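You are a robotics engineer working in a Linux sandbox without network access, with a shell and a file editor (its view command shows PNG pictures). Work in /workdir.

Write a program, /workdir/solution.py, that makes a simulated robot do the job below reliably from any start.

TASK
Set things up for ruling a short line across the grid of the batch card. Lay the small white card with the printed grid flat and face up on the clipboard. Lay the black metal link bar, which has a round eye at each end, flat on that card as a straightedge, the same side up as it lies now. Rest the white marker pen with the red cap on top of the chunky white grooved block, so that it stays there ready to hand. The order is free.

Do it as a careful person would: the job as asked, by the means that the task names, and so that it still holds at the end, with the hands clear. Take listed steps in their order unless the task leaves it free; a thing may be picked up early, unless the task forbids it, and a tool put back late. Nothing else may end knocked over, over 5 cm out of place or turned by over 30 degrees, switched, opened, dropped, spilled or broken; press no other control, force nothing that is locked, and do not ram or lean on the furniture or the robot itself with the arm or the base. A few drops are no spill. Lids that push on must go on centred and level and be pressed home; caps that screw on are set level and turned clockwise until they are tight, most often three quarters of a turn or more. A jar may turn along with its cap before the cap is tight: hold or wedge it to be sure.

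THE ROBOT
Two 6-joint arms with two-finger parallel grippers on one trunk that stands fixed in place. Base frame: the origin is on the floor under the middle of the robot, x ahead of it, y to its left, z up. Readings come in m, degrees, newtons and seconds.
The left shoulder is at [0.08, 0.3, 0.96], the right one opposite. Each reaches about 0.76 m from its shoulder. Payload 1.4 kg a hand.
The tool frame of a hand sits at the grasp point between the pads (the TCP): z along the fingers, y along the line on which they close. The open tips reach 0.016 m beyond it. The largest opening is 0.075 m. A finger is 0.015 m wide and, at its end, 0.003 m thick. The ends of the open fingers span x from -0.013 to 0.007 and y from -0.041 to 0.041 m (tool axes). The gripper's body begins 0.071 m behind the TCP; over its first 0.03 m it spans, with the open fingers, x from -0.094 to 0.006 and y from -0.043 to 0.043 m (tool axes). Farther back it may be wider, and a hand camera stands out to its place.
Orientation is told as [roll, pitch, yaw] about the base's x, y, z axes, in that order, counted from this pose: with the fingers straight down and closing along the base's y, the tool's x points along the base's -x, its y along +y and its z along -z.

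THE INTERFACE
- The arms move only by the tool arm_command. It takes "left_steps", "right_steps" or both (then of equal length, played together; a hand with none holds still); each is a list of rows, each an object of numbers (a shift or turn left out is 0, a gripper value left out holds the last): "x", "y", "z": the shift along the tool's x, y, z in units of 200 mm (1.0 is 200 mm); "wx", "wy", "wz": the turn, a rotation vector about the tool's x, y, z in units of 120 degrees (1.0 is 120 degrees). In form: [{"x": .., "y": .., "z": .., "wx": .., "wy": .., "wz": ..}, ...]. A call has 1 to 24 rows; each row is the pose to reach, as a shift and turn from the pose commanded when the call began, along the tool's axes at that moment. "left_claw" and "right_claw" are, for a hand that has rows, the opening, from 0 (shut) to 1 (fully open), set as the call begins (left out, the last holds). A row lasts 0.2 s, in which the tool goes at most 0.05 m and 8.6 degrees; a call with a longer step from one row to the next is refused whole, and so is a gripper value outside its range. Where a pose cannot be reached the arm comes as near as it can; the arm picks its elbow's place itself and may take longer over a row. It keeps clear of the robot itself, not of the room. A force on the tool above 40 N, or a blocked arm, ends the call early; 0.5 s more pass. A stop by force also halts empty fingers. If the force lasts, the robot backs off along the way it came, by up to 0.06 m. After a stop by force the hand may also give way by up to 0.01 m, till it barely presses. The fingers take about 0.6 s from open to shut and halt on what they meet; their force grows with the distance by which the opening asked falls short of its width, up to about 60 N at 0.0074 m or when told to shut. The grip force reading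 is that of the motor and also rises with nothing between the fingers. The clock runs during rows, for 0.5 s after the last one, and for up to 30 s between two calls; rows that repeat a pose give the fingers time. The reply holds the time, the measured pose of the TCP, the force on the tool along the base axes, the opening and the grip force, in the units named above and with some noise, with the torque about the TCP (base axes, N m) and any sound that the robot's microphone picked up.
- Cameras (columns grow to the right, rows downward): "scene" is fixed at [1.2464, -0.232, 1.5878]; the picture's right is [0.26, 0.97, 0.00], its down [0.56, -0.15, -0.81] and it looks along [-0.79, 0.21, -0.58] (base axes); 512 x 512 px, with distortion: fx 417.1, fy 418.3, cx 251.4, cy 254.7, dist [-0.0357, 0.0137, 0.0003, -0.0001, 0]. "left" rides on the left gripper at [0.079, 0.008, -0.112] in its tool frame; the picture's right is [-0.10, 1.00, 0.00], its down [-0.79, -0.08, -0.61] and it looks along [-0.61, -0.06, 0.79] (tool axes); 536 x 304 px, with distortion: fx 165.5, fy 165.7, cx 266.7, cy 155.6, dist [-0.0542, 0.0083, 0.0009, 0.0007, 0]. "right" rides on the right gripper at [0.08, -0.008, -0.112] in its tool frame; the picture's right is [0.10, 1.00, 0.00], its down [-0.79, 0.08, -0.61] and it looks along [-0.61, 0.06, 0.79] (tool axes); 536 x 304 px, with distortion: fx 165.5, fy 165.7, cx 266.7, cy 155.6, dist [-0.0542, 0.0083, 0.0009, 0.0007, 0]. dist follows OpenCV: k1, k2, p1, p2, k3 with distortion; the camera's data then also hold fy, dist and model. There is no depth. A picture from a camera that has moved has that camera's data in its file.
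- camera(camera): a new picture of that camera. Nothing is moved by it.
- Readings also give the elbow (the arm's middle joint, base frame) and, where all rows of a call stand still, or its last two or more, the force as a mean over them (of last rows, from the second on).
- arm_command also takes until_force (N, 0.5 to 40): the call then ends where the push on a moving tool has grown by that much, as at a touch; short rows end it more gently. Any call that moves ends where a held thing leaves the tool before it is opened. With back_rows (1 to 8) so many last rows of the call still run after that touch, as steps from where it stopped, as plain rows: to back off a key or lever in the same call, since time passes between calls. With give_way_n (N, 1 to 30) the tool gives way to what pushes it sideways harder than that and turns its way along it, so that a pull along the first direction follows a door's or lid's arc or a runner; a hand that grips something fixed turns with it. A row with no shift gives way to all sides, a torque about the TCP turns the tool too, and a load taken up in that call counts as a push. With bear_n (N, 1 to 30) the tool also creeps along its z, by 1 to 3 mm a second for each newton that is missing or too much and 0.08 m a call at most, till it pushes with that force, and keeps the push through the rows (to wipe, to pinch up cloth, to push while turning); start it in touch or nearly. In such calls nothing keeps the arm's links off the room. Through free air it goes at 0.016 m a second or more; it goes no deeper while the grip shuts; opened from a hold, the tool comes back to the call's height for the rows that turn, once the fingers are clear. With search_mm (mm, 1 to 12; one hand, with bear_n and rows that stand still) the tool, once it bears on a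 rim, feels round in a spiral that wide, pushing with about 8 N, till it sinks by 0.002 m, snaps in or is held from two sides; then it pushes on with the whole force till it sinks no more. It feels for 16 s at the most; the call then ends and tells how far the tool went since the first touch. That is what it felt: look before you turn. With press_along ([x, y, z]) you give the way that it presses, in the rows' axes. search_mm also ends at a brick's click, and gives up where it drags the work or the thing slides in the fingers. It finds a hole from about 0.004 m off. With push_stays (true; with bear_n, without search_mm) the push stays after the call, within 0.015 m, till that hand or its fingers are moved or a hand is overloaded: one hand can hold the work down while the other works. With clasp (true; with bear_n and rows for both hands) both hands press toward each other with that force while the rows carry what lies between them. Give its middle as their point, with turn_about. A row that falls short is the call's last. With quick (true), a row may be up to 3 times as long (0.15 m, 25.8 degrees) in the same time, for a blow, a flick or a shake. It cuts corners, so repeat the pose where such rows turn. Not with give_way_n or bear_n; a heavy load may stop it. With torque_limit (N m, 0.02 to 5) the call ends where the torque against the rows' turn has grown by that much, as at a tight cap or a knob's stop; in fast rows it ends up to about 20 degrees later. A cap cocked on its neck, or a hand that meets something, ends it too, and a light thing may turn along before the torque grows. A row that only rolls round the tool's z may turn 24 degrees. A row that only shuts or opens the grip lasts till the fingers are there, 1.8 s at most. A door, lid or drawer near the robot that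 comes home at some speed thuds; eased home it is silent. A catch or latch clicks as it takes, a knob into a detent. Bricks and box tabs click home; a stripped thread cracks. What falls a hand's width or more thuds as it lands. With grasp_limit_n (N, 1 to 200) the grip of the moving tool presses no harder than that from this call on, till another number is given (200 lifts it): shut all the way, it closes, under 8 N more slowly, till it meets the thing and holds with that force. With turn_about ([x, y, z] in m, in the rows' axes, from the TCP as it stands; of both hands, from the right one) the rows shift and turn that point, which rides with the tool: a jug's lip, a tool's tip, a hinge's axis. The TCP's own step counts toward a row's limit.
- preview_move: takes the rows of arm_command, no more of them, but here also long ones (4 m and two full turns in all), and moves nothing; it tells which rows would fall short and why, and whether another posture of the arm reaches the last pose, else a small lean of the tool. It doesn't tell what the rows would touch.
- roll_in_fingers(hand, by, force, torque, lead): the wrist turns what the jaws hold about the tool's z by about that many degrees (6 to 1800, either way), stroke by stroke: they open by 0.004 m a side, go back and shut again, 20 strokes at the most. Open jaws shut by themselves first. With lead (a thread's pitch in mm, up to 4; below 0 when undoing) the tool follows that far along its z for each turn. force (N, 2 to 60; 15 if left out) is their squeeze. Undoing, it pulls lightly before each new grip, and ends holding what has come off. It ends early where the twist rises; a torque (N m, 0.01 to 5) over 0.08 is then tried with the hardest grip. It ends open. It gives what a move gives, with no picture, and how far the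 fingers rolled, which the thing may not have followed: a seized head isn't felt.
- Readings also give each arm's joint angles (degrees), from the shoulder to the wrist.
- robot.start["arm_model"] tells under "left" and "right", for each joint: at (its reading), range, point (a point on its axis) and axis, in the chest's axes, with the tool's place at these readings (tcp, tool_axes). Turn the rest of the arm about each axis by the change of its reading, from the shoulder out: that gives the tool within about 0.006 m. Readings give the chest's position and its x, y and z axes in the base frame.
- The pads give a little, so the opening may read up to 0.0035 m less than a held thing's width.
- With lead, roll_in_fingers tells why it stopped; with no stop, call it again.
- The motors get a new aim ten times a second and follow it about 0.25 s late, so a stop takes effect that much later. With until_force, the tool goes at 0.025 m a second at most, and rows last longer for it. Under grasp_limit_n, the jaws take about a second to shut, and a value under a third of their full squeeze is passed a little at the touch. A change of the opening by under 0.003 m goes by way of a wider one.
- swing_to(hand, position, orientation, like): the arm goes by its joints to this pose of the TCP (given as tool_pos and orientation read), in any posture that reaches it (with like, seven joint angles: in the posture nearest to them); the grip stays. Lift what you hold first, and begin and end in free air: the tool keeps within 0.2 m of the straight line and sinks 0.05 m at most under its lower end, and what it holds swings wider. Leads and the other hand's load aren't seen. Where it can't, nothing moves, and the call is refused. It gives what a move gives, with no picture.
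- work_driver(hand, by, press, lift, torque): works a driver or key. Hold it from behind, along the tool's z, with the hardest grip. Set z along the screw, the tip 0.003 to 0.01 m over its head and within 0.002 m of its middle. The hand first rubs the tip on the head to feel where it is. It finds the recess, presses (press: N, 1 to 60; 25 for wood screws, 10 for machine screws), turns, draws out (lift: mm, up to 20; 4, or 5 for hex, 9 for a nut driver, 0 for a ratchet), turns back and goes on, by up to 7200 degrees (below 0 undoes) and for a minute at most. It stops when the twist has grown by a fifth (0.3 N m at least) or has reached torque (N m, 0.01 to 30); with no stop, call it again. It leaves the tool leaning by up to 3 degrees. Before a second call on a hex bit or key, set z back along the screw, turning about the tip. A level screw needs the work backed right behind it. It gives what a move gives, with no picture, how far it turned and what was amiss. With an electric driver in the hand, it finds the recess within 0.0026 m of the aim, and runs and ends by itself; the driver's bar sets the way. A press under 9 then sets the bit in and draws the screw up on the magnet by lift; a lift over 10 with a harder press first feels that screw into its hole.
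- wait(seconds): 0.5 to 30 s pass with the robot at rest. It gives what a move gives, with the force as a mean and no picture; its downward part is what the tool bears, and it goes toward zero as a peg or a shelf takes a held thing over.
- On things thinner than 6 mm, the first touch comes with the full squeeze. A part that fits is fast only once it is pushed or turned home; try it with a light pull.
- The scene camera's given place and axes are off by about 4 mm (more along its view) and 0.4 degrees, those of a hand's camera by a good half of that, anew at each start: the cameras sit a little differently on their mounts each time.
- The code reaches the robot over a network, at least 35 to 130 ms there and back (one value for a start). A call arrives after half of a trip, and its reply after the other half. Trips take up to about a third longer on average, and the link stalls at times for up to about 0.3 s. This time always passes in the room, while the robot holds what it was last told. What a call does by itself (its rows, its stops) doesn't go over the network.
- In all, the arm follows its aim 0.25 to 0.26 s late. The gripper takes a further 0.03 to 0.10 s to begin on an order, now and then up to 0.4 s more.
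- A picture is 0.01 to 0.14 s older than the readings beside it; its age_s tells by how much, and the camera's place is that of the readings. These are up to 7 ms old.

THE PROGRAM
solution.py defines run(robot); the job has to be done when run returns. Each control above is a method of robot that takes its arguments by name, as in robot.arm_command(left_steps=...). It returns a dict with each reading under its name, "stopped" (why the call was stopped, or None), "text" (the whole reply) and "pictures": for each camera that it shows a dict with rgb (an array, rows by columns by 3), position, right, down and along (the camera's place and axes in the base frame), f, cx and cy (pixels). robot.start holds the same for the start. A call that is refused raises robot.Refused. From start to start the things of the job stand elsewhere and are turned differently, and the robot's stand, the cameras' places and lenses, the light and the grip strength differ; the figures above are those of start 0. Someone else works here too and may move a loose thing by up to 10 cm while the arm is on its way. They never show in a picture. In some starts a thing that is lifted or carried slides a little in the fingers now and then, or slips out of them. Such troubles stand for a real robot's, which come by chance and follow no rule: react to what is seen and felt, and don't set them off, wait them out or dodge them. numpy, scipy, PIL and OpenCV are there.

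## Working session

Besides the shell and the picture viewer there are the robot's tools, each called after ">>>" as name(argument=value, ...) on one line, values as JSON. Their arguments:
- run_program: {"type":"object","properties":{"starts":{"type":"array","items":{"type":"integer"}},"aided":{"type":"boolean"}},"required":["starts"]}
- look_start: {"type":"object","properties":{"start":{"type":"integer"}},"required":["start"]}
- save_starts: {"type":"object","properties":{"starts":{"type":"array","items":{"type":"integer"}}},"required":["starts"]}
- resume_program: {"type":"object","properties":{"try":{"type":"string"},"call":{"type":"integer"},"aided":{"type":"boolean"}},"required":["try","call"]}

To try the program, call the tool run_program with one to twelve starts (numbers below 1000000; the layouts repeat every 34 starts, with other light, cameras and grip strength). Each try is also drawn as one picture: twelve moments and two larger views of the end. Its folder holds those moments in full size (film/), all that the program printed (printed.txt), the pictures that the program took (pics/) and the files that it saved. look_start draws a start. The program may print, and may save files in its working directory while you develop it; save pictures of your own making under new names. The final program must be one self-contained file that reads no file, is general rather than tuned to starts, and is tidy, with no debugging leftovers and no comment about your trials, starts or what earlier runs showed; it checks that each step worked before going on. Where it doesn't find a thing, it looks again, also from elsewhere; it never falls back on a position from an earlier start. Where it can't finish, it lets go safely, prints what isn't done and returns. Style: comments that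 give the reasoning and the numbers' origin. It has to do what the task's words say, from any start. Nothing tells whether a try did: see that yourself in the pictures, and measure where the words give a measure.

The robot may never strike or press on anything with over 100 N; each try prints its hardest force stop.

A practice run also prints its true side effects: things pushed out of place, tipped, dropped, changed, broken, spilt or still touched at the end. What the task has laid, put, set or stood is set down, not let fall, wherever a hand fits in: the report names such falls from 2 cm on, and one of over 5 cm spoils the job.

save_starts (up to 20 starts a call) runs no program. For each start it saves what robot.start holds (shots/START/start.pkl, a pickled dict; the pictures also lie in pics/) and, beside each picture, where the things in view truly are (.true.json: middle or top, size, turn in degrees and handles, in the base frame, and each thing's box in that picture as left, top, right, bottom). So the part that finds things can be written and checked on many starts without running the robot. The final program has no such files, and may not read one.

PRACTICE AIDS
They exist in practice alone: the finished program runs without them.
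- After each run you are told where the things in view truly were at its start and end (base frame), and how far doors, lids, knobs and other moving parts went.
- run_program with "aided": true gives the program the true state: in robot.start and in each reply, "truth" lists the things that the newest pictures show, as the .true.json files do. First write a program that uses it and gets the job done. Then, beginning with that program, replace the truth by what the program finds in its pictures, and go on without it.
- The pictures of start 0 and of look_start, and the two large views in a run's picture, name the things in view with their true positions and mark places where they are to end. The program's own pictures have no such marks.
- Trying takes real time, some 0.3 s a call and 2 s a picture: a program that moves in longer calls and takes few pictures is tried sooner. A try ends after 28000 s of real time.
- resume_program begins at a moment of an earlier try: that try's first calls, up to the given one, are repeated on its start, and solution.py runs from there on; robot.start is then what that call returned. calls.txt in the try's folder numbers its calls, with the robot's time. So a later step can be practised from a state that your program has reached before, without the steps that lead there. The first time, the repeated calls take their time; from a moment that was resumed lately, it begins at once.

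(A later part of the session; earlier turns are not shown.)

```bash
cd /workdir; sed -n 931,1380p solution.py
```

```text
        return read_pose(self.world.reply, self.hand)

    @property
    def pose(self):
        return self.world.true_pose(self.hand, self.reading)

    @property
    def width(self):
        return self.world.reply[self.hand + "_width"]

    @property
    def holding(self):
        return len(self.world.loads[self.hand]) > 0

    def reach(self, poses):
        """Reach to spare at these poses in m, below 0 if they cannot be reached, be it by the arm
        as it is or as its controller takes it to be. A degree from a joint's limit counts as 2 mm."""
        angles, spare = joints(self.hand, np.stack([poses, self.world.reading_for(self.hand, poses)]))
        return np.minimum(spare, (JOINT_LIMITS - abs(angles)).min(-1) / 500).min(0)

    def raised(self, pose, by):
        """The pose lifted, and drawn in or tilted forward as far as elbow and wrist need up there."""
        inward, tilt = grid(np.arange(0, 0.16, 0.002), np.arange(0, 31, 2)).T
        ahead, left, up = turn("z", heading_to(self.hand, place(pose)))[:3, :3].T
        poses = moved(pose, np.hstack([by * up - np.outer(inward, ahead), -np.outer(tilt, left)]))
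        angles, spare = joints(self.hand, np.stack([poses, self.world.reading_for(self.hand, poses)]))
        spare = np.minimum(spare, (JOINT_LIMITS[3] - angles[..., 3]) / 250).min(0)
        return poses[np.argmax(np.minimum(spare, min(0.006 + by / 5, STEADY_REACH)) - inward / 50 - tilt / 5000)]

    def play(self, commands, opening=None, **options):
        """Send commanded poses as rows, 24 to a call. False if a call was cut short."""
        if opening is not None:
            options[self.hand + "_claw"] = float(np.clip(opening / FULL_OPENING, 0, 1))
        # A row beyond a joint's range would end the call.
        angles = joints(self.hand, np.array(commands))[0]
        commands = tool_pose(self.hand, angles.clip(1 - JOINT_LIMITS, JOINT_LIMITS - 1))
        for part in np.split(commands, range(24, len(commands), 24)):
            rows = difference(inverse(self.command) @ part, np.eye(4)) / np.repeat([0.2, 120], 3)
            options[self.hand + "_steps"] = [dict(zip(("x", "y", "z", "wx", "wy", "wz"), row)) for row in rows.tolist()]
            reply = self.world.reply = self.world.robot.arm_command(**options)
            if self.holding and (self.width < self.least_width or "left the tool" in reply["text"]):
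                self.world.loads[self.hand] = NO_LOAD
                print(f"The {self.hand} hand has lost what it held.")
            if reply["stopped"] or "out of reach" in reply["text"]:
                # The reply tells where a stop leaves the command: at the tool, or beside it on the way.
                way = fine_way([self.command, *part])
                at_tool = "the measured one" in reply["text"]
                self.command = self.reading if at_tool else way[apart(way, self.reading).argmin()]
                return False
            self.command = part[-1]
        return True

    def follow(self, commands, step, **options):
        """Through these commanded poses at up to step metres a row, starting and ending gently."""
        way = fine_way([self.command, *commands])
        changes, angles = difference(way[1:], way[:-1]), joints(self.hand, way)[0]
        # Near full stretch a few mm are many degrees at the elbow, and what the joints are off
        # from their readings changes fast. The hand strays by centimetres if that is hurried.
        offsets = joints(self.hand, self.world.true_pose(self.hand, way))[0] - angles
        needs = [norm(changes[:, :3], axis=1) / step, norm(changes[:, 3:], axis=1) / min(8.0, 500 * step),
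                 abs(np.diff(angles[:, 2])) / 8, abs(np.diff(offsets, axis=0)).max(1) / 0.8]
        rows = np.cumsum(np.max(needs, 0) + 1e-9)
        count = int(rows[-1]) + 1
        speeds = np.convolve(np.ones(count), np.ones(min(count, 5)))         # the arm sways once in five rows
        reached = np.interp(np.cumsum(speeds) / speeds.sum() * rows[-1], np.r_[0, rows], np.arange(len(way)))
        index = np.minimum(reached.astype(int), len(changes) - 1)
        return self.play(moved(way[index], changes[index] * (reached - index)[:, None]), **options)

    def move(self, *poses, step=0.03, **options):
        """Through these poses on straight lines; friction leaves the hand up to a centimetre off."""
        return self.follow(self.world.reading_for(self.hand, np.array(poses)), step, **options)

    def nudge(self, *poses, step=0.01, **options):
        """Like move, but keeps the lead that the command has over the hand, so it ends closer."""
        lead = np.clip(difference(self.command, self.reading), *np.outer([-1, 1], np.repeat([0.025, 7], 3)))
        return self.follow(moved(self.world.reading_for(self.hand, np.array(poses)), lead), step, **options)

    def settle(self, pose, height_within=0.008):
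        """Close in on a pose. Friction leaves a dead band of 8 mm in height but of only 2 mm
        across, so the height is left alone unless it matters."""
        for _ in range(4):
            miss = difference(pose, self.pose)
            miss[2] *= abs(miss[2]) > height_within
            miss[3:] *= norm(miss[3:]) > 1.5
            if norm(miss) < 0.002:
                break
            self.nudge(moved(self.pose, miss))

    def grip(self, opening, **options):
        self.world.loads[self.hand] = NO_LOAD
        return self.play([self.command] * 4, opening, **options)

    def let_go(self, by):
        """Open by so much. Fingers that have shut on nothing stay shut, for they may stand in an
        eye of the link or in the hollow of its shank, and would wedge themselves there."""
        if self.holding or self.width > 0.003:
            self.grip(self.width + by)

    def take(self, load, widths, force):
        """Shut the fingers. They hold the load if they come to rest between these two widths."""
        if self.grip(0, grasp_limit_n=force) and widths[0] < self.width < widths[1]:
            self.world.loads[self.hand], self.least_width = load, widths[0]
        return self.holding

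    def travel(self, goal, but=(), **options):
        """Up, across and down, everywhere as low as leaves 2.5 cm of room, as one carries what may
        be dropped. The way across is straight in the joints, so all of it can be reached."""
        world, boxes = self.world, self.world.obstacles(but)
        points = np.vstack([finger_points(self.width), finger_points(options.get("opening", self.width)),
                            world.loads[self.hand]])
        heights = BENCH_TOP + np.arange(0.04, 0.18, 0.015)
        ends = np.array([[self.raised(pose, max(0, height - place(pose)[2])) for height in heights]
                         for pose in (self.pose, goal)])
        angles = joints(self.hand, world.reading_for(self.hand, ends))[0]
        ways = world.true_pose(self.hand, tool_pose(self.hand, np.linspace(*angles, 24)))     # one for each height
        room = np.minimum(clearance(ways, points, boxes), clearance(ways, HAND_BALLS[:, :3], boxes, HAND_BALLS[:, 3]))
        needed = heights[np.argmax(np.minimum(room, 0.025) - heights / 100, 1)]
        needed += (needed - heights[0]) / 5      # friction keeps a hand that has climbed up to 2 cm too low
        # Ramps at 45 degrees lead up to and down from each obstacle, with a step to spare.
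        along = np.r_[0, np.cumsum(apart(ways[1:, 0], ways[:-1, 0]))]
        ramps = (maximum_filter(needed, 3) - abs(along - along[:, None])).max(1)
        levels = np.interp(ramps, heights, range(len(heights)))
        below, above = (ways[range(len(ways)), rounded(levels).astype(int)] for rounded in (np.floor, np.ceil))
        return self.move(*moved(below, difference(above, below) * (levels % 1)[:, None]), goal, step=0.04, **options)

    def touch_down(self, pose, deepest=0.04):
        """Lower the hand to this pose and on, till the command is past the dead band and the hand
        sinks no more. At 0.5 N a mm that presses with about 3 N, less than the force readings
        could show. Returns how far above the pose the hand came to rest."""
        self.world.touches += 1
        lead = difference(self.command, self.reading) * (1, 1, 0, 0, 0, 0)
        self.follow([moved(self.world.reading_for(self.hand, pose), lead)], 0.008)
        for _ in range(9):
            before = self.pose
            if difference(pose, before)[2] > deepest:
                break
            miss = np.clip(difference(pose, before), -0.003, 0.003)
            self.follow([shift(miss[0] / 2, miss[1] / 2, -0.005) @ self.command], 0.01)
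            if difference(before, self.pose)[2] < 0.0015 and difference(self.reading, self.command)[2] > 0.012:
                break
        return difference(self.pose, pose)[2]

    def put_down(self):
        """Set down whatever is still held, right where it is."""
        if self.holding:
            for _ in range(5):
                if self.touch_down(self.pose) > -0.02:
                    break
            self.let_go(0.02)

    def ease_off(self):
        """Take the push off whatever the hand rests on, without moving it."""
        self.follow([self.reading], 0.01)


# ------------------------------------------------------------------------------------------
# Looking round
# ------------------------------------------------------------------------------------------


class NotDone(Exception):
    """A part of the job cannot be finished."""


def corners(name, inset=0.0):
    x, y = np.subtract(HALF_SIZE[name], inset)
    return grid([-x, x], [-y, y], 0)


def hand_room(world, poses, width, but=()):
    """How clear the hand is of everything; the fingertips may touch the bench's top."""
    boxes = world.obstacles(but)
    return np.minimum(clearance(poses, finger_points(width), boxes[1:]),
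                      clearance(poses, HAND_BALLS[:, :3], boxes, HAND_BALLS[:, 3]))


def look_at(arm, point, roll=0.0, radius=0.075, lowest=1.0):
    """Take a picture from the pose that shows a circle round a point largest."""
    x, y, z, tilt = grid(np.arange(-0.24, 0.09, 0.02), np.arange(-0.16, 0.17, 0.02),
                         np.arange(lowest, 1.1, 0.03), np.arange(5, 51, 5)).T
    poses = shift(point[0] + x, point[1] + y, z) @ pointing(heading_to(arm.hand, point), tilt, roll)
    poses = poses[arm.reach(poses) > STEADY_REACH]
    poses = poses[hand_room(arm.world, poses, FULL_OPENING) > 0.025]
    if len(poses):
        cameras = poses @ arm.world.mounts[arm.hand]
        seen = apply(inverse(cameras), point + np.array(arc(0, radius, 0)))
        across, down = (np.degrees(np.arctan2(seen[..., i], seen[..., 2])) for i in (0, 1))
        # The picture begins 42 degrees above its middle, and the fingers at the middle.
        outside = np.maximum(np.maximum(abs(across) - 48, abs(down + 19) - 20), 0).max(-1)
        rays = place(cameras) - point
        arm.travel(poses[np.argmax(np.log(rays[:, 2] / norm(rays, axis=1)**2) - outside / 10)], opening=FULL_OPENING)
    return arm.world.look(arm.hand)


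def find(arm, name, doubt=0.0):
    """Record a thing from a fresh, close picture, and return that. It is sought where it was
    last, then with the scene camera, then all along the arm's half of the bench."""
    world = arm.world
    spot = partial(world.spot, name=name, any_form=True, doubt=doubt)

    def look(pose, roll=0.0):
        if name in world.SLOTS:                  # a wider view, from a height that clears the block wherever it is
            return look_at(arm, place(pose) + (0, 0, 0.04), roll, 0.13, 1.03)
        return look_at(arm, place(pose), roll)

    def close_views():
        if name in world.things:
            yield look(world.things[name])
        if spot(world.look("scene"), within=None):
            yield look(world.things[name])
        if name in world.things:
            yield from (look(world.things[name], roll) for roll in (90, -90))
        for view in other_views():
            if spot(view, within=None):
                yield from (look(world.things[name], roll) for roll in (0, 90, -90))
        # Glare can spoil every fit a little. Nothing else explains the loss of a thing that can
        # neither have been knocked off the bench nor lie under the link.
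        shortfall, pose = min(world.near_misses, key=lambda miss: miss[0], default=(1, None))
        if shortfall < 0.06 and ("link" if name == "card" else name) not in world.handled:
            world.note(name, pose, trust=0.1)
            yield from (look(pose, roll) for roll in (0, 90, -90))

    def other_views():
        arm.travel(parked(arm))
        yield world.look("scene")
        for x, y in grid([0.1, 0.2], {"left": [-0.07, -0.22, -0.4], "right": [-0.73, -0.55, -0.4]}[arm.hand]):
            yield look(world.things["bench"] @ shift(x, y))

    world.near_misses.clear()
    for view in close_views():
        if spot(view):
            return view
    raise NotDone(f"the {name} cannot be found")


def confirm(world, view, name):
    """Check that a thing is still there, in this picture or else with the scene camera. The hand
    often hides it, so it counts as moved away only if it shows very clearly elsewhere."""
    return world.spot(view, name, 0.03) or world.spot(world.look("scene"), name, doubt=DOUBT)


def bench_fit(view):
    """The robot stands square to the bench, with the corner somewhere ahead of its left arm."""
    return view.search(SHAPES["bench"], lambda x, y, yaw: lying(x, y, BENCH_TOP, yaw),
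                       (0.35, 0.2, 0), (0.7, 0.62, 0), view.clear)


def survey(left, right):
    """Find the bench and what lies on it. The scene camera stands anywhere in the room, so an
    arm may be in its way: it looks again once the arms are parked, and then the hands look."""
    world = left.world
    views = [world.look("scene")]
    for arm in (left, right):                    # the hands begin below the bench's top
        arm.move(shift(z=0.1) @ arm.pose, parked(arm))
    views.append(world.look("scene"))
    score, bench = max(map(bench_fit, views), key=lambda fit: fit[0])
    if score >= GOOD_FIT["bench"]:
        world.note("bench", bench)
    else:
        score, bench = max((bench_fit(world.look(hand)) for hand in ARM_FOOT), key=lambda fit: fit[0])
        if score < GOOD_FIT["bench"]:
            raise NotDone("the bench cannot be found")
        world.note("bench", bench, error=0.04)   # the hands are still some degrees off
    for name in ("block", "clipboard"):
        if not any(world.spot(view, name) for view in views):
            find(left, name)
    withdraw(left)
    view = world.look("scene")
    for name in ("card", "link", "marker"):
        world.spot(view, name)
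    world.background = np.where(world.unhidden(view, view.pose, ["link's foot"]), view.layers[LIGHT], np.inf)


def calibrate(arm):
    """Pictures with the wrist rolled both ways tell the joints' offsets apart."""
    point = place(arm.world.things["bench"] @ shift(0.07, {"left": -0.2, "right": -0.62}[arm.hand]))
    for roll in (0, 80, -80):
        look_at(arm, point, roll)
    arm.calibrated = True


def bring_over(arm, name, landing, support=None):
    """Carry the held thing to 3 cm above landing(), and follow its support if that has been moved."""
    world = arm.world
    for _ in range(3):
        aim = landing()
        stop = arm.raised(aim, 0.03)
        if support == "card":                    # up to 4 cm to one side, or the load would hide the heading
            aside = np.linspace(0, 0.04, 5)
            stops = np.array([arm.raised(shift(*-by * world.things["card"][:3, 1]) @ aim, 0.03) for by in aside])
            stop = stops[np.argmax(np.minimum(hand_room(world, stops, arm.width, [name]), 0.015) + aside / 20)]
        arrived = arm.travel(stop, [name])
        if not arm.holding:
            break
        view = world.look(arm.hand)
        if support:
            confirm(world, view, support)
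        if arrived and apart(landing(), aim) < 0.025:
            break
    return arm.holding


def note_fall(arm, name, grip):
    """A thing that has slipped out is first sought right under the hand."""
    pose = arm.pose @ inverse(grip)
    arm.world.note(name, arm.world.resting(name, *grid(*place(pose)[:2], yaw_of(pose)).T)[0], trust=0)


def parked(arm):
    """In front of its shoulder, short of the bench, where the other arm never comes."""
    return shift(0.3, ARM_FOOT[arm.hand][1] * 1.1, 1.01) @ pointing(0, 15)


def withdraw(arm):
    """Clear the bench, with nothing in the hand."""
    arm.put_down()
    if apart(arm.pose, parked(arm)) > 0.04:
        arm.travel(parked(arm))


# ------------------------------------------------------------------------------------------
# The card. It is wider than the fingers open and too thin to pinch off the bench, so it is
# slid out over the front edge with a fingertip and taken by the part that overhangs.
# ------------------------------------------------------------------------------------------

CARD_FACE = grid(np.linspace(-1, 1, 64), np.linspace(-1, 1, 39), 0) * (*HALF_SIZE["card"], 0)    # 2 mm apart
CARD_THICKNESS = 0.0015
TIP = (0.003, 0.0, 0.016)            # the middle of the shut fingertips, in tool axes
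PINCH_OPENING = 0.055                # keeps the lower finger above the rim's lower edge
HARMLESS_OVERHANG = 0.02             # a corner so far past the clipboard's rim is a twentieth of the card
STAND_OFF = 0.04                     # from the pinch, to clear the overhang on the way down
# The (swerve from the arm's heading, tilt, roll) in which a fingertip can draw a thing along.
# From 45 degrees of tilt on it rides on its smooth back edge instead of its pad, unless the
# hand is rolled sideways. Pressing adds up to 6 degrees.
PRESSES = np.vstack([grid(range(-40, 41, 20), range(15, 36, 5), 0),
                     grid(range(-40, 41, 20), range(20, 56, 5), [-85, 85])])


def with_tip_at(point, orientation):
    return shift(*np.moveaxis(point, -1, 0)) @ orientation @ shift(*np.negative(TIP))


def depth_on_card(world, tips, way=(0, 0)):
    """How far inside the card's rim these fingertips are once they have drawn it by this shift:
    they creep ahead on it by about a third of the way."""
    return (HALF_SIZE["card"] - abs(world.local("card", tips + np.append(way, 0) / 3)[:, :2])).min(1)


def plan_press(arm, way, support_edge):
    """The pose in which the shut fingers best press on the card to draw it by this shift."""
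    world, card = arm.world, arm.world.things["card"]
    x, y, index = grid(np.linspace(-0.05, 0.05, 11), np.linspace(-0.025, 0.025, 7), range(len(PRESSES))).T
    swerve, tilt, roll = PRESSES[index.astype(int)].T
    spots = place(card @ shift(x, y, CARD_THICKNESS))
    poses = with_tip_at(spots, pointing(heading_to(arm.hand, place(card)) + swerve, tilt, roll))
    stroke = np.stack([poses, shift(*way) @ poses])
    merit = (np.minimum(spots[:, 0] + min(1.4 * way[0], 0) - support_edge, 0.045)
             + np.minimum(depth_on_card(world, spots), depth_on_card(world, spots, way)).clip(max=0.025) / 2
             + 5 * np.minimum(arm.reach(stroke).min(0), STEADY_REACH)
             + 3 * np.minimum(hand_room(world, stroke, 0).min(0), 0.012)
             - (tilt + abs(swerve) + abs(roll)) / 1e4)
    return poses[merit.argmax()]


def slide_card(arm, way_to_go, support_edge):
    """Press on the card and draw it along, watching it. way_to_go(world) gives the shift still
    needed. The finger stays 2 cm behind x = support_edge, or the card would tip over that edge."""
    world = arm.world
    card, way = world.things["card"], way_to_go(world)
    press = plan_press(arm, way, support_edge)
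    arm.travel(arm.raised(press, 0.03), opening=0.002)
    seen = world.spot(world.look(arm.hand), "card")
    drift = difference(world.things["card"], card)
    if not seen or norm(drift[:2]) > 0.015:
        return
    arm.touch_down(shift(*drift[:2]) @ press)
    for _ in range(7):
        way, tip = way_to_go(world), apply(arm.pose, [TIP])
        way *= min(1, 0.045 / (norm(way) + 1e-9))
        if norm(way) < 0.003 or tip[0, 0] + way[0] < support_edge + 0.02 or depth_on_card(world, tip, way) < 0.002:
            break
        arm.follow([shift(*way) @ arm.command], 0.008)
        if not world.spot(world.look(arm.hand), "card", 0.06):
            break
    arm.ease_off()
    arm.move(arm.raised(arm.pose, 0.04), step=0.015)


def way_to_overhang(world):
    """The shift that leaves the card sticking out between the red tag and the fixture: by 22 mm
    when it lies along the edge, which keeps its middle 16 mm inside, and by up to 28 mm otherwise."""
    card = inverse(world.things["bench"]) @ world.things["card"]
    x, y, _ = place(card)
    extent = x - apply(card, corners("card"))[:, 0].min()
    return np.array([max(extent - 0.028, 0.016) - x, np.clip(y, -0.76, -0.7) - y])


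def card_goal(world, yaw):
    """Where the card should lie when turned so: on the clipboard's near side, for a lead crosses
    its far side, and as far left as the clip allows, for the left arm has to reach it."""
    board = world.things["clipboard"]
    board = lying(*place(board)[:2], PAPER_TOP, wrap(yaw_of(board), 180))
    extent = apply(turn("z", yaw - yaw_of(board)), corners("card")).max(-2)
    x = np.maximum(extent[..., 0] - 0.106, -0.055)
    return board @ lying(x, 0.095 - extent[..., 1], 0, yaw - yaw_of(board))


def letting_go(tip, heading, roll):
    """The hand stood up steeply and 3 cm open, with the lower fingertip just above this point."""
    orientation = pointing(heading, 42, roll)
    return with_tip_at(tip + (0, 0, 0.004), orientation) @ shift(y=0.015 * np.sign(orientation[..., 2, 1]))


def plan_pinch(arm):
    """The pinch and the turn in the air that best line the card up with the left arm, which can
    lay the link only roughly pointing away from its shoulder. Returns pose, heading, roll, turn."""
    world = arm.world
    card = world.things["card"]
    face = apply(card, CARD_FACE)
    middle = np.average(face, 0, np.maximum(-world.local("bench", face)[:, 0], 0))       # of the overhang
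    front = middle[0] - world.local("bench", [middle])[0, 0]
    rim = face[abs(face[:, 1] - middle[1]) < 0.002, 0].min()
    spot = np.array([min(front - 0.003, rim + 0.024), middle[1], BENCH_TOP])
    heading, tilt, roll, turned = grid(range(-35, 36, 5), range(62, 83, 4), [-90, 90], range(-60, 141, 5)).T
    pinches = with_tip_at(spot + (0, 0, 0.005), pointing(heading, tilt, roll))
    goals = card_goal(world, yaw_of(card) + turned)
    tips = place(goals @ inverse(card) @ shift(*spot))
    skew = wrap(yaw_of(goals) - heading_to("left", place(card_goal(world, -30.0))), 180)
    cost = (skew / 12)**2 + (heading / 18)**2 + ((82 - tilt) / 15)**2
    for poses, width in ((pinches, PINCH_OPENING), (shift(-STAND_OFF) @ pinches, PINCH_OPENING),
                         (with_tip_at(tips + (0, 0, 0.04), pointing(heading + turned, 64, roll)), 0),
                         (shift(z=0.01) @ letting_go(tips, heading + turned, roll), 0)):
        cost += lack(arm.reach(poses), 0.01, 0.003) + lack(hand_room(world, poses, width), 0.015, 0.004)
    best = cost.argmin()
    return pinches[best], heading[best], roll[best], turned[best]


def pinch_card(arm, pinch, level):
    """Take the overhang, one finger above and one below. Returns the tool's pose in the card's
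    frame, in which it has the level orientation, or None if the fingers have missed."""
    world = arm.world
    before = shift(-STAND_OFF) @ pinch
    arm.grip(0, grasp_limit_n=200)
    empty = arm.width                            # the card adds little more than a millimetre to this
    arm.travel(shift(z=0.06) @ before, opening=PINCH_OPENING)
    world.look(arm.hand)
    arm.move(before)
    world.look(arm.hand)
    arm.settle(before, 0.004)
    if not arm.nudge(pinch) or difference(arm.command, arm.reading)[0] > 0.005:
```

```bash
cd /workdir; sed -n 1381,1838p solution.py
```

```text
        arm.move(shift(-0.008) @ arm.pose)       # the lower finger has met the bench's rim
    grip = inverse(world.things["card"]) @ with_tip_at(np.append(apply(arm.pose, [TIP])[0, :2], BENCH_TOP), level)
    if not arm.take(apply(inverse(grip), corners("card")), (empty + 0.0005, empty + 0.008), 200):
        arm.grip(PINCH_OPENING)
        arm.move(before, shift(z=0.06) @ before, step=0.015)
        return None
    # In over the bench at once, so that the card cannot fall to the floor.
    arm.move(shift(0.01, 0, 0.04) @ pinch, shift(0.05, 0, 0.065) @ pinch, step=0.015)
    return grip


def carry_card(arm):
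    """Take the card from the bench's edge to the clipboard."""
    world = arm.world
    pinch, heading, roll, turned = plan_pinch(arm)
    grip = pinch_card(arm, pinch, pointing(heading, 90, roll))
    if not arm.holding:
        return
    heading, yaw = heading + turned, yaw_of(world.things["card"]) + turned
    length, ahead = world.loads[arm.hand][:, 2].max() - TIP[2], turn("z", heading)[:3, 0]

    def landing():
        """The far edge lands first, with the card as flat as the hand's body allows."""
        slopes = np.arange(18.0, 36, 2)
        rise = np.outer(1 - np.cos(np.radians(slopes)), ahead) + np.outer(np.sin(np.radians(slopes)), (0, 0, 1))
        tips = apply(card_goal(world, yaw) @ grip, [TIP]) + length * rise
        poses = with_tip_at(tips, pointing(heading, 90 - slopes, roll))
        return poses[np.argmax(np.minimum(hand_room(world, poses, 0), 0.018) + np.minimum(arm.reach(poses), 0.005))]

    if bring_over(arm, "card", landing, "clipboard"):
        arm.nudge(landing())
        arm.settle(landing(), 0.003)
    if not arm.holding or norm(place(arm.pose - landing())) > 0.025:     # slipped out, or the way is blocked
        arm.put_down()
        return note_fall(arm, "card", grip)
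    # The near edge rides down on the lower finger, which is then stood up steeply and drawn
    # away: on a shallow slope the pad's friction would take the card along.
    world.note("card", card_goal(world, yaw))
    steep = letting_go(apply(world.things["card"] @ grip, [TIP])[0], heading, roll)
    arm.grip(0.012)
    arm.nudge(steep, step=0.006, opening=0.03)
    arm.nudge(shift(*-0.04 * ahead[:2], 0.008) @ steep)
    arm.move(arm.raised(arm.pose, 0.05))


def way_to_goal(world):
    return place(card_goal(world, yaw_of(world.things["card"])) - world.things["card"])[:2]


def card_on_clipboard(world, card, overhang=0.0):
    """Whether a card at this pose lies on it by 15 mm at least, and whether it lies there flat:
    clear of the clip, and with no corner farther than overhang past the rim."""
    face = world.local("clipboard", apply(card, CARD_FACE))
    past_rim, clip = (abs(face[:, :2]) - HALF_SIZE["clipboard"]).max(1), (np.eye(4), *CLIP)
    return past_rim.min() < -0.015, past_rim.max() < overhang and clearance(np.eye(4), face, [clip]) > 0


def gap_to_card(world, name):
    return clearance(world.things[name], body(name), [(world.things["card"], *corners("card")[[0, -1]])])


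def lay_card(arm):
    """Each round looks where the card is and does the next thing, which also mends any mishap."""
    world, corrections = arm.world, 0
    for _ in range(20):
        confirm(world, find(arm, "card"), "clipboard")
        partly, wholly = card_on_clipboard(world, world.things["card"])
        # Near its goal it is handiest for the left arm, but that is not worth more than two tries.
        if wholly and (corrections > 1 or (abs(way_to_goal(world)) < (0.02, 0.025)).all()):
            return
        if partly:
            slide_card(arm, way_to_goal, place(world.things["clipboard"])[0] - HALF_SIZE["clipboard"][0])
            corrections += 1
        elif way_to_overhang(world)[0] < -0.005 or abs(way_to_overhang(world)[1]) > 0.02:
            slide_card(arm, way_to_overhang, place(world.things["bench"])[0])
        else:
            carry_card(arm)
    raise NotDone("it cannot be got to lie flat there")

# ------------------------------------------------------------------------------------------
# Link and marker. They lie near the end of the left arm's reach, where the hand has to be
# tilted forward and can turn but little, so the grip is chosen to suit both ends of the way.
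# ------------------------------------------------------------------------------------------

# Where a thing can be held: (place along it, width there, greatest skew of the fingers, cost).
# Near its centre of mass is best. The link's round eyes can be gripped askew, to draw it nearer.
EYE_HOLDS = [(-0.0485, 0.022, 30, 12), (0.043, 0.032, 45, 12)]
SHANK_HOLDS = [(-0.004, 0.0187, 0, 1.5), (-0.018, 0.0173, 0, 4)]
EDGE_HOLDS = [(x, 0.014, 0, cost) for x, _, _, cost in SHANK_HOLDS + EYE_HOLDS[:1]]
HOLDS = {"link": [(0.006, 0.02, 0, 0)] + SHANK_HOLDS + EYE_HOLDS, "link, bush down": SHANK_HOLDS + EYE_HOLDS,
         "link, bush left": EDGE_HOLDS, "link, bush right": EDGE_HOLDS,
         "marker": [(x / 1000, 0.018, 0, (x / 22)**2) for x in (-52, -40, -25, -12, 0, 8, 33, 43, 54)]}
# A link that lies wrong is let go rolled by so many degrees, past its balance (about 32 degrees
# on edge, 40 upside down), so that it tips a quarter turn toward the right side up.
TIPPING = {"link, bush left": [50], "link, bush right": [-50], "link, bush down": [-56, 56]}
CENTRE_OF_MASS = 0.008                           # toward the big eye or the cap
BUSH = (0.031, -0.012, 0), (0.055, 0.012, 0.026)         # it sits loose in the link, so it is not pressed on
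MIDDLE_HEIGHT = {"link": 0.007, "marker": 0.009}
EASY_LEAN = {"link": 8, "marker": 14}            # a round barrel minds a sideways lean less
SUPPORT = {"card": "clipboard", "link": "card", "marker": "block"}
CHEAP_ENOUGH, HOPELESS = 9, 200


def grips(name, form):
    """Tool poses in the thing's frame with the lower fingertip on the bench; widths; costs."""
    along, width, cost, skew, end, tilt, lean = np.vstack([
        grid(x, width, cost, np.arange(-skew, skew + 1, 15), [0, 180], np.arange(-15, 52, 3), np.arange(-45, 46, 5))
        for x, width, skew, cost in HOLDS[form]]).T
    leaned = lying(along, 0, MIDDLE_HEIGHT[name], end + skew) @ turn("x", lean)
    poses = leaned @ pointing(0, tilt) @ shift(0, 0, -0.007)
    tips = apply(poses, [(0.007, 0, 0.016), (-0.005, 0, 0.016)])
    lowest = tips[..., 2].min(1) - abs(poses[:, 2, 1]) * (width / 2 + 0.003)
    poses[:, :3, 3] -= leaned[:, :3, 2] * (lowest / leaned[:, 2, 2])[:, None]
    if name == "link":                           # the upper finger has to meet the lower half of its flank
        cost += lack(MIDDLE_HEIGHT[name], width * abs(poses[:, 2, 1]), 0.0005)
    return poses, width, cost + (lean / EASY_LEAN[name])**2 + (skew / 30)**2 + ((tilt - 28) / 35)**2


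def awkwardness(arm, poses, widths, but):
    """A cost for hand poses that are nearly out of reach or close to something."""
    reach, room = arm.reach(poses), np.full(poses.shape[:-2], -1.0)
    widths = np.broadcast_to(widths, room.shape)
    for width in np.unique(widths):
        chosen = (widths == width) & (reach > 0.001)
        room[chosen] = hand_room(arm.world, poses[chosen], width, but)
    # The hand's place is known to about 4 mm, so less room than that is a likely touch.
    return lack(reach, STEADY_REACH, 0.008) + lack(room, 0.012, 0.004) + lack(room, 0.004, 0.0012)


def final_places(world, name):
    """Poses in which the thing may end, and their costs."""
    if world.forms[name] in TIPPING:             # round the card there is room for the hand to lean
        x, skew, roll = grid([-0.02, 0, 0.02], np.arange(0, 360, 15), TIPPING[world.forms[name]]).T
        return (world.things["card"] @ lying(x, 0, 0.009, skew) @ turn("x", roll),
                (wrap(skew, 180) / 60)**2 + (x / 0.02)**2)
    if name == "link":                           # along the card; up to 24 degrees off it still lies wholly on it
        x, skew, end = grid([-0.006, 0, 0.006], np.arange(-42, 43, 6), [0, 180]).T
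        return world.things["card"] @ lying(x, 0, CARD_THICKNESS, skew + end), (skew / 12)**2 + (x / 0.004)**2
    x, end = grid(np.arange(-0.04, 0.041, 0.01), [0, 180]).T         # along the block's low lane
    return world.things["block"] @ lying(x, -0.02, BLOCK_TOP - BENCH_TOP, end), (x / 0.035)**2


def handy_places(world, name):
    """Free places on the bench at which the thing can be gripped anew, and their costs."""
    x, y, skew, end = grid(np.arange(0.075, 0.24, 0.03), np.arange(-0.13, -0.04, 0.02), range(-60, 61, 20), [0, 180]).T
    poses = world.things["bench"] @ lying(x, y, 0, skew + end)
    outline = grid(np.linspace(-1, 1, 9), [-1, 1], 0) * (*HALF_SIZE[name], 0)
    room = clearance(poses, outline, world.obstacles([name])[1:])
    cost = (lack(0.62, place(poses)[:, 0], 0.02) + ((y + 0.07) / 0.03)**2 + lack(room, 0.04, 0.01)
            + norm(place(poses - world.things[name]), axis=1) / 0.1)
    keep = np.flatnonzero(room > 0.008)
    keep = keep[np.argsort(cost[keep])[:84]]     # the six best spots, in all their turns
    return poses[keep], cost[keep] + (skew[keep] / 12)**2


def rated_places(arm, name, places, poses, widths):
    """The places, and the cost of laying the thing there with each of these grips."""
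    goals, costs = places(arm.world, name)
    but = [name, SUPPORT[name]] if places is final_places else [name]
    return goals, (costs + awkwardness(arm, goals[:, None] @ poses, widths + 0.01, but).T).T


def plan_move(arm, name, places):
    """The cheapest (cost, grip, width) that takes the thing from where it lies to one of the places."""
    poses, widths, costs = grips(name, arm.world.forms[name])
    costs = costs + awkwardness(arm, arm.world.things[name] @ poses, widths + 0.018, [name])
    costs += sum(3 * (abs(place(poses)[:, 0] - along) < 0.007) for along in arm.misses)
    keep = np.argsort(costs)[:500]
    poses, widths = poses[keep], widths[keep]
    costs = costs[keep] + rated_places(arm, name, places, poses, widths)[1].min(0, initial=1e9)
    return costs.min(), poses[costs.argmin()], widths[costs.argmin()]


def plan_drag(arm, name):
    """A (press, shift) with which a fingertip draws the thing to where it is much easier to
    grip, or None. This takes less reach than a grip, and hardly any room beside the thing."""
    world, thing = arm.world, arm.world.things[name]
    poses, widths, costs = grips(name, world.forms[name])
    poses, widths, costs = (values[costs < 25] for values in (poses, widths, costs))
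    orientations = pointing(heading_to(arm.hand, place(thing)) + PRESSES[:, 0], *PRESSES[:, 1:].T)
    flat, on_card = world.forms[name] == "link", name == "link" and gap_to_card(world, name) < 0.003

    def grip_cost(pose):
        return (costs + awkwardness(arm, pose @ poses, widths + 0.018, [name])).min()

    least, best = min(grip_cost(thing) - 6, HOPELESS), None
    for lever, course, length in grid([0.005, 0.053], range(75, 286, 15), [0.04, 0.09]):
        # Drawn so far from its centre of mass, a rod with a sliding radius of 4 cm trails like a cart.
        along, askew = CENTRE_OF_MASS - lever, np.radians(wrap(yaw_of(thing) - course - 180))
        ahead, gone = turn("z", course)[:3, 0], np.linspace(0, length, 6)
        swing = 2 * np.arctan(np.tan(askew / 2) * np.exp(-gone * lever / (lever**2 + 0.04**2))) - askew
        stroke = shift(*np.outer(ahead, gone))
        track = stroke @ thing @ shift(along) @ turn("z", np.degrees(swing)) @ shift(-along)
        free = clearance(track[2:], body(name), world.obstacles([name])[1:]).min() > 0
        # The finger presses on a flat top, a little behind the middle line since it creeps ahead.
        # What has no flat top can only be pushed broadside on, from behind its ridge.
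        if not (world.inset(track[-1]) > 0.04 and free and (flat or abs(np.sin(askew)) > 0.7)):
            continue
        presses = with_tip_at(place(thing @ shift(along, 0, 0.014)) - ahead * (0.005 if flat else 0.009), orientations)
        cost = awkwardness(arm, stroke[:, None] @ presses, 0, [name]).max(0) + abs(PRESSES).sum(1) / 100
        cost += grip_cost(track[-1]) + flat * lack(clearance(presses, finger_points(0), [(thing, *BUSH)]), 0.01, 0.001)
        if on_card and not all(card_on_clipboard(world, stroke[-1] @ world.things["card"], HARMLESS_OVERHANG)):
            cost += 40                           # the card may come along
        if cost.min() < least:
            least, best = cost.min(), (presses[cost.argmin()], stroke[-1])
    return best


def choose_move(arm, name, detours):
    """The (cost, places, grip, width) for the next move: straight to where the thing belongs, or by
    way of a handier place on the bench. Each detour made before promises less from another."""
    (cost, grip, width), places = plan_move(arm, name, final_places), final_places
    if cost > CHEAP_ENOUGH * 6**detours:
        nearer = plan_move(arm, name, handy_places)
        if nearer[0] < cost - 3:
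            (cost, grip, width), places = nearer, handy_places
    return cost, places, grip, width


def still_there(arm, name, insist):
    """Look at the thing from just above it. False if it has been moved meanwhile."""
    world, thing = arm.world, arm.world.things[name]
    # Glare can hide the thing from just this angle; if it keeps turning up here, the fingers will tell.
    seen = any(world.spot(world.look(camera), name) for camera in (arm.hand, "scene"))
    change = apart(world.things[name], thing)
    # A small change is noise, and the mean of two looks has less. So is a larger one that keeps coming.
    share = 0.5 if change < 0.008 or insist and 0.018 < change < 0.035 else 1.0
    if world.surplus < 0:                        # at so flat an angle a weak fit tells little about the place
        share = 0.25
    world.things[name] = moved(thing, share * difference(world.things[name], thing))
    return (seen or insist) and share * change < 0.018


def drag(arm, name, press, stroke, insist):
    world, thing = arm.world, arm.world.things[name]
    arm.travel(arm.raised(press, 0.035), opening=0.002)
    if not still_there(arm, name, insist):
        return
    press = shift(*place(world.things[name] @ inverse(thing) @ press - press)) @ press
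    arm.settle(arm.raised(press, 0.02))
    if arm.touch_down(press, 0.01) < 0.01:       # else the hand stands on something higher
        arm.follow([stroke @ arm.command], 0.008)
        world.note(name, stroke @ thing, trust=0)
    arm.ease_off()
    arm.move(arm.raised(arm.pose, 0.04), step=0.015)


def pick_up(arm, name, grip, width, insist):
    """Grip the thing and lift it. False if it has to be sought anew."""
    world = arm.world

    def opened(by):
        """The pose that keeps the lower finger of a leaning hand on the bench."""
        return shift(z=abs(grip[2, 1]) * by / 2) @ world.things[name] @ grip

    play = max((0.036, 0.028, 0.022, 0.018), key=lambda by: min(hand_room(world, opened(by), width + by, [name]), 0.01))
    hover = arm.raised(opened(play), 0.04)
    arm.travel(hover, opening=width + play)
    if not still_there(arm, name, insist):
        return False
    world.handled.add(name)
    world.trust[name] = 0
    arm.misses.append(place(grip)[0])            # till it has held
    arm.settle(arm.raised(opened(play), 0.025))
    deepest = 0.04 if world.lies_low(name) else 0               # beside a thing that lies higher there may be no floor
    if arm.touch_down(opened(play), deepest) > 0.01:             # a finger stands on something
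        arm.move(hover)
        return False
    if abs(grip[2, 1]) > 0.2:
        arm.grip(width + 0.006)
        arm.touch_down(opened(0.006), deepest)
    if world.forms[name] in TIPPING:             # the fingertips must not end up under it
        arm.settle(shift(z=0.009) @ arm.pose, 0.003)
    # Some ten times the weight, and more where that has a lever to turn the thing in the fingers.
    force = 12 + 400 * abs(apply(grip, [(0, 0, 0.007)])[0, 0])
    take = partial(arm.take, apply(inverse(grip), body(name)), (0.009, width + 0.009))
    if not take(force):                          # fingertips that press on the bench may stick there
        arm.ease_off()
        take(1.5 * force)
    if arm.holding:
        arm.misses.clear()
    else:
        arm.let_go(0.012)
    arm.move(hover, step=0.012)
    return arm.holding


def set_down(arm, name, grip, places):
    """Carry the thing to the best of the places, lower it till it rests, and let go.
    False if it slips out before."""
    world, width = arm.world, arm.width

    def landing():
        """Should its support have been moved out of reach, the thing goes back on the bench."""
        goals, costs = rated_places(arm, name, places, grip, width)
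        if costs.min(initial=1e9) > HOPELESS:
            return world.things[name] @ grip
        return goals[costs.argmin()] @ grip

    if bring_over(arm, name, landing, SUPPORT[name] if places is final_places else None):
        # As the soft wrist takes up the push of the touch, the hand creeps about 4 mm away from the shoulder.
        goal = landing()
        goal = shift(*-0.004 * turn("z", heading_to(arm.hand, place(goal)))[:3, 0]) @ goal
        arm.move(arm.raised(goal, 0.03), step=0.015)
        arm.settle(arm.raised(goal, 0.015))
        if arm.holding:
            arm.touch_down(goal)
            arm.ease_off()
            world.note(name, goal @ inverse(grip))
    laid = arm.holding
    if not laid:
        note_fall(arm, name, grip)
    arm.let_go(0.013)
    # The lower finger of a leaning hand lies under the thing's flank, so the hand leaves along
    # its fingers, and level where the thing has to tip over after them.
    side = arm.pose[:3, 1]
    way = (0, 0, 1) - side * side[2]
    if laid and world.forms[name] in TIPPING and places is final_places:
        way *= (2, 2, 0.3)
    away = shift(*0.025 * way) @ arm.pose
    arm.nudge(arm.raised(away, 0), arm.raised(away, 0.025))
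    return laid


def in_place(world, name):
    if name == "link":                           # both eyes rest on the card
        eyes = world.local("card", apply(world.things["link"], [(-0.0485, 0, 0), (0.043, 0, 0)]))
        return (abs(eyes[:, :2]) < HALF_SIZE["card"]).all() and world.forms["link"] == "link"
    ends = world.local("block", apply(world.things["marker"], [(-0.04, 0, 0), (0.04, 0, 0)]))
    return (abs(ends[:, :2]) < HALF_SIZE["block"]).all() and ends[0, 2] > 0.03


def find_link(arm):
    """Like find. A link that has been handled may have fallen and tipped, so unless it clearly
    shows its bush on top, it is looked at from three sides."""
    world = arm.world
    if "link" not in world.handled:
        return find(arm, "link")
    try:
        view = find(arm, "link")
        if world.forms["link"] == "link" and world.surplus > 0.1:
            return view
    except NotDone:
        withdraw(arm)
        if not world.trace_link():
            raise
    views = [look_at(arm, place(world.things["link"]), roll) for roll in (90, -90, 0)]
    if not world.tell_link_side(views):
        raise NotDone("the link cannot be found")
    return views[-1]


def find_support(arm, name):
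    """A thing hides much of its support. If that shows nowhere else, it is still underneath."""
    things = arm.world.things
    try:
        find(arm, SUPPORT[name], DOUBT)
    except NotDone:
        if name not in things or norm(place(things[name] - things[SUPPORT[name]])[:2]) > 0.06:
            raise


def marker_near_card(arm):
    try:
        find(arm, "marker")
    except NotDone:
        return False
    return gap_to_card(arm.world, "marker") < 0.02


def lay_rod(arm, name):
    """As with the card, each round begins with a look at where the thing really is. One that has
    slipped is set down anew even if it has fallen into its place."""
    world, laid, detours = arm.world, True, 0
    arm.misses.clear()
    find_support(arm, name)
    for rounds in range(14):
        view = find_link(arm) if name == "link" else find(arm, name)
        if laid and in_place(world, name):
            if not confirm(world, view, SUPPORT[name]):
                find_support(arm, name)
            if in_place(world, name):
                return
        if name == "link" and name in world.handled:
            # Gone astray, it may have taken the card along, or swept the marker off the block onto it.
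            if gap_to_card(world, name) < 0.04:
                world.spot(view, "card", doubt=DOUBT)
            if "marker" in world.handled and marker_near_card(arm):
                lay_rod(arm, "marker")
                continue
        for other in HEIGHT.keys() - world.handled - {name}:     # it may have been put in the way
            world.spot(view, other, doubt=DOUBT)
        cost, places, grip, width = choose_move(arm, name, detours)
        easier = cost > CHEAP_ENOUGH and world.lies_low(name) and plan_drag(arm, name)
        if easier:
            drag(arm, name, *easier, insist=rounds > 1)
        elif cost > HOPELESS:
            raise NotDone("it lies where the hand cannot get at it")
        elif pick_up(arm, name, grip, width, insist=rounds > 1):
            laid = set_down(arm, name, grip, places)
            detours = detours + 1 if laid and places is handy_places else 0
    raise NotDone("it cannot be got to stay there")


# ------------------------------------------------------------------------------------------
# The whole job
# ------------------------------------------------------------------------------------------


def effort(arm, name):
    """The easier of link and marker goes first, and so makes room for the other. The link has
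    a head start, since it is carried over the marker's place."""
    if name not in arm.world.things:
        return HOPELESS
    return plan_move(arm, name, final_places)[0] - 4 * (name == "link")


def attempt(arm, name):
    """Do one part of the job. Returns what keeps it from being done, or None."""
    try:
        if not arm.calibrated:
            calibrate(arm)
        if name == "card":
            lay_card(arm)
        else:
            lay_rod(arm, name)
    except (NotDone, arm.world.robot.Refused) as trouble:
        withdraw(arm)
        return trouble


def run(robot):
    world = World(robot)
    left, right = Arm(world, "left"), Arm(world, "right")
    try:
        survey(left, right)
    except (NotDone, robot.Refused) as trouble:
        withdraw(left)
        print(f"NOT DONE: card, link and marker are all where they were: {trouble}.")
        return
    troubles = {"card": attempt(right, "card")}
    withdraw(right)
    if troubles["card"]:
        rods, troubles["link"] = ["marker"], "the card is not in its place"
    else:
        rods = sorted(("link", "marker"), key=partial(effort, left))
    # Work on one may disturb the other, so they take turns till each has been seen since.
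    seen = set()
    for name in 3 * rods:
        if name not in seen:
            touches, troubles[name] = world.touches, attempt(left, name)
            seen = {name} if world.touches > touches else seen | {name}
    withdraw(left)
    if not troubles["card"] and not all(card_on_clipboard(world, world.things["card"], HARMLESS_OVERHANG)):
        troubles["card"] = "it has been pushed onto the clip or over the rim"
    for name, trouble in troubles.items():
        print(f"NOT DONE: the {name} is not on the {SUPPORT[name]}: {trouble}." if trouble else
              f"The {name} is on the {SUPPORT[name]}.")
```

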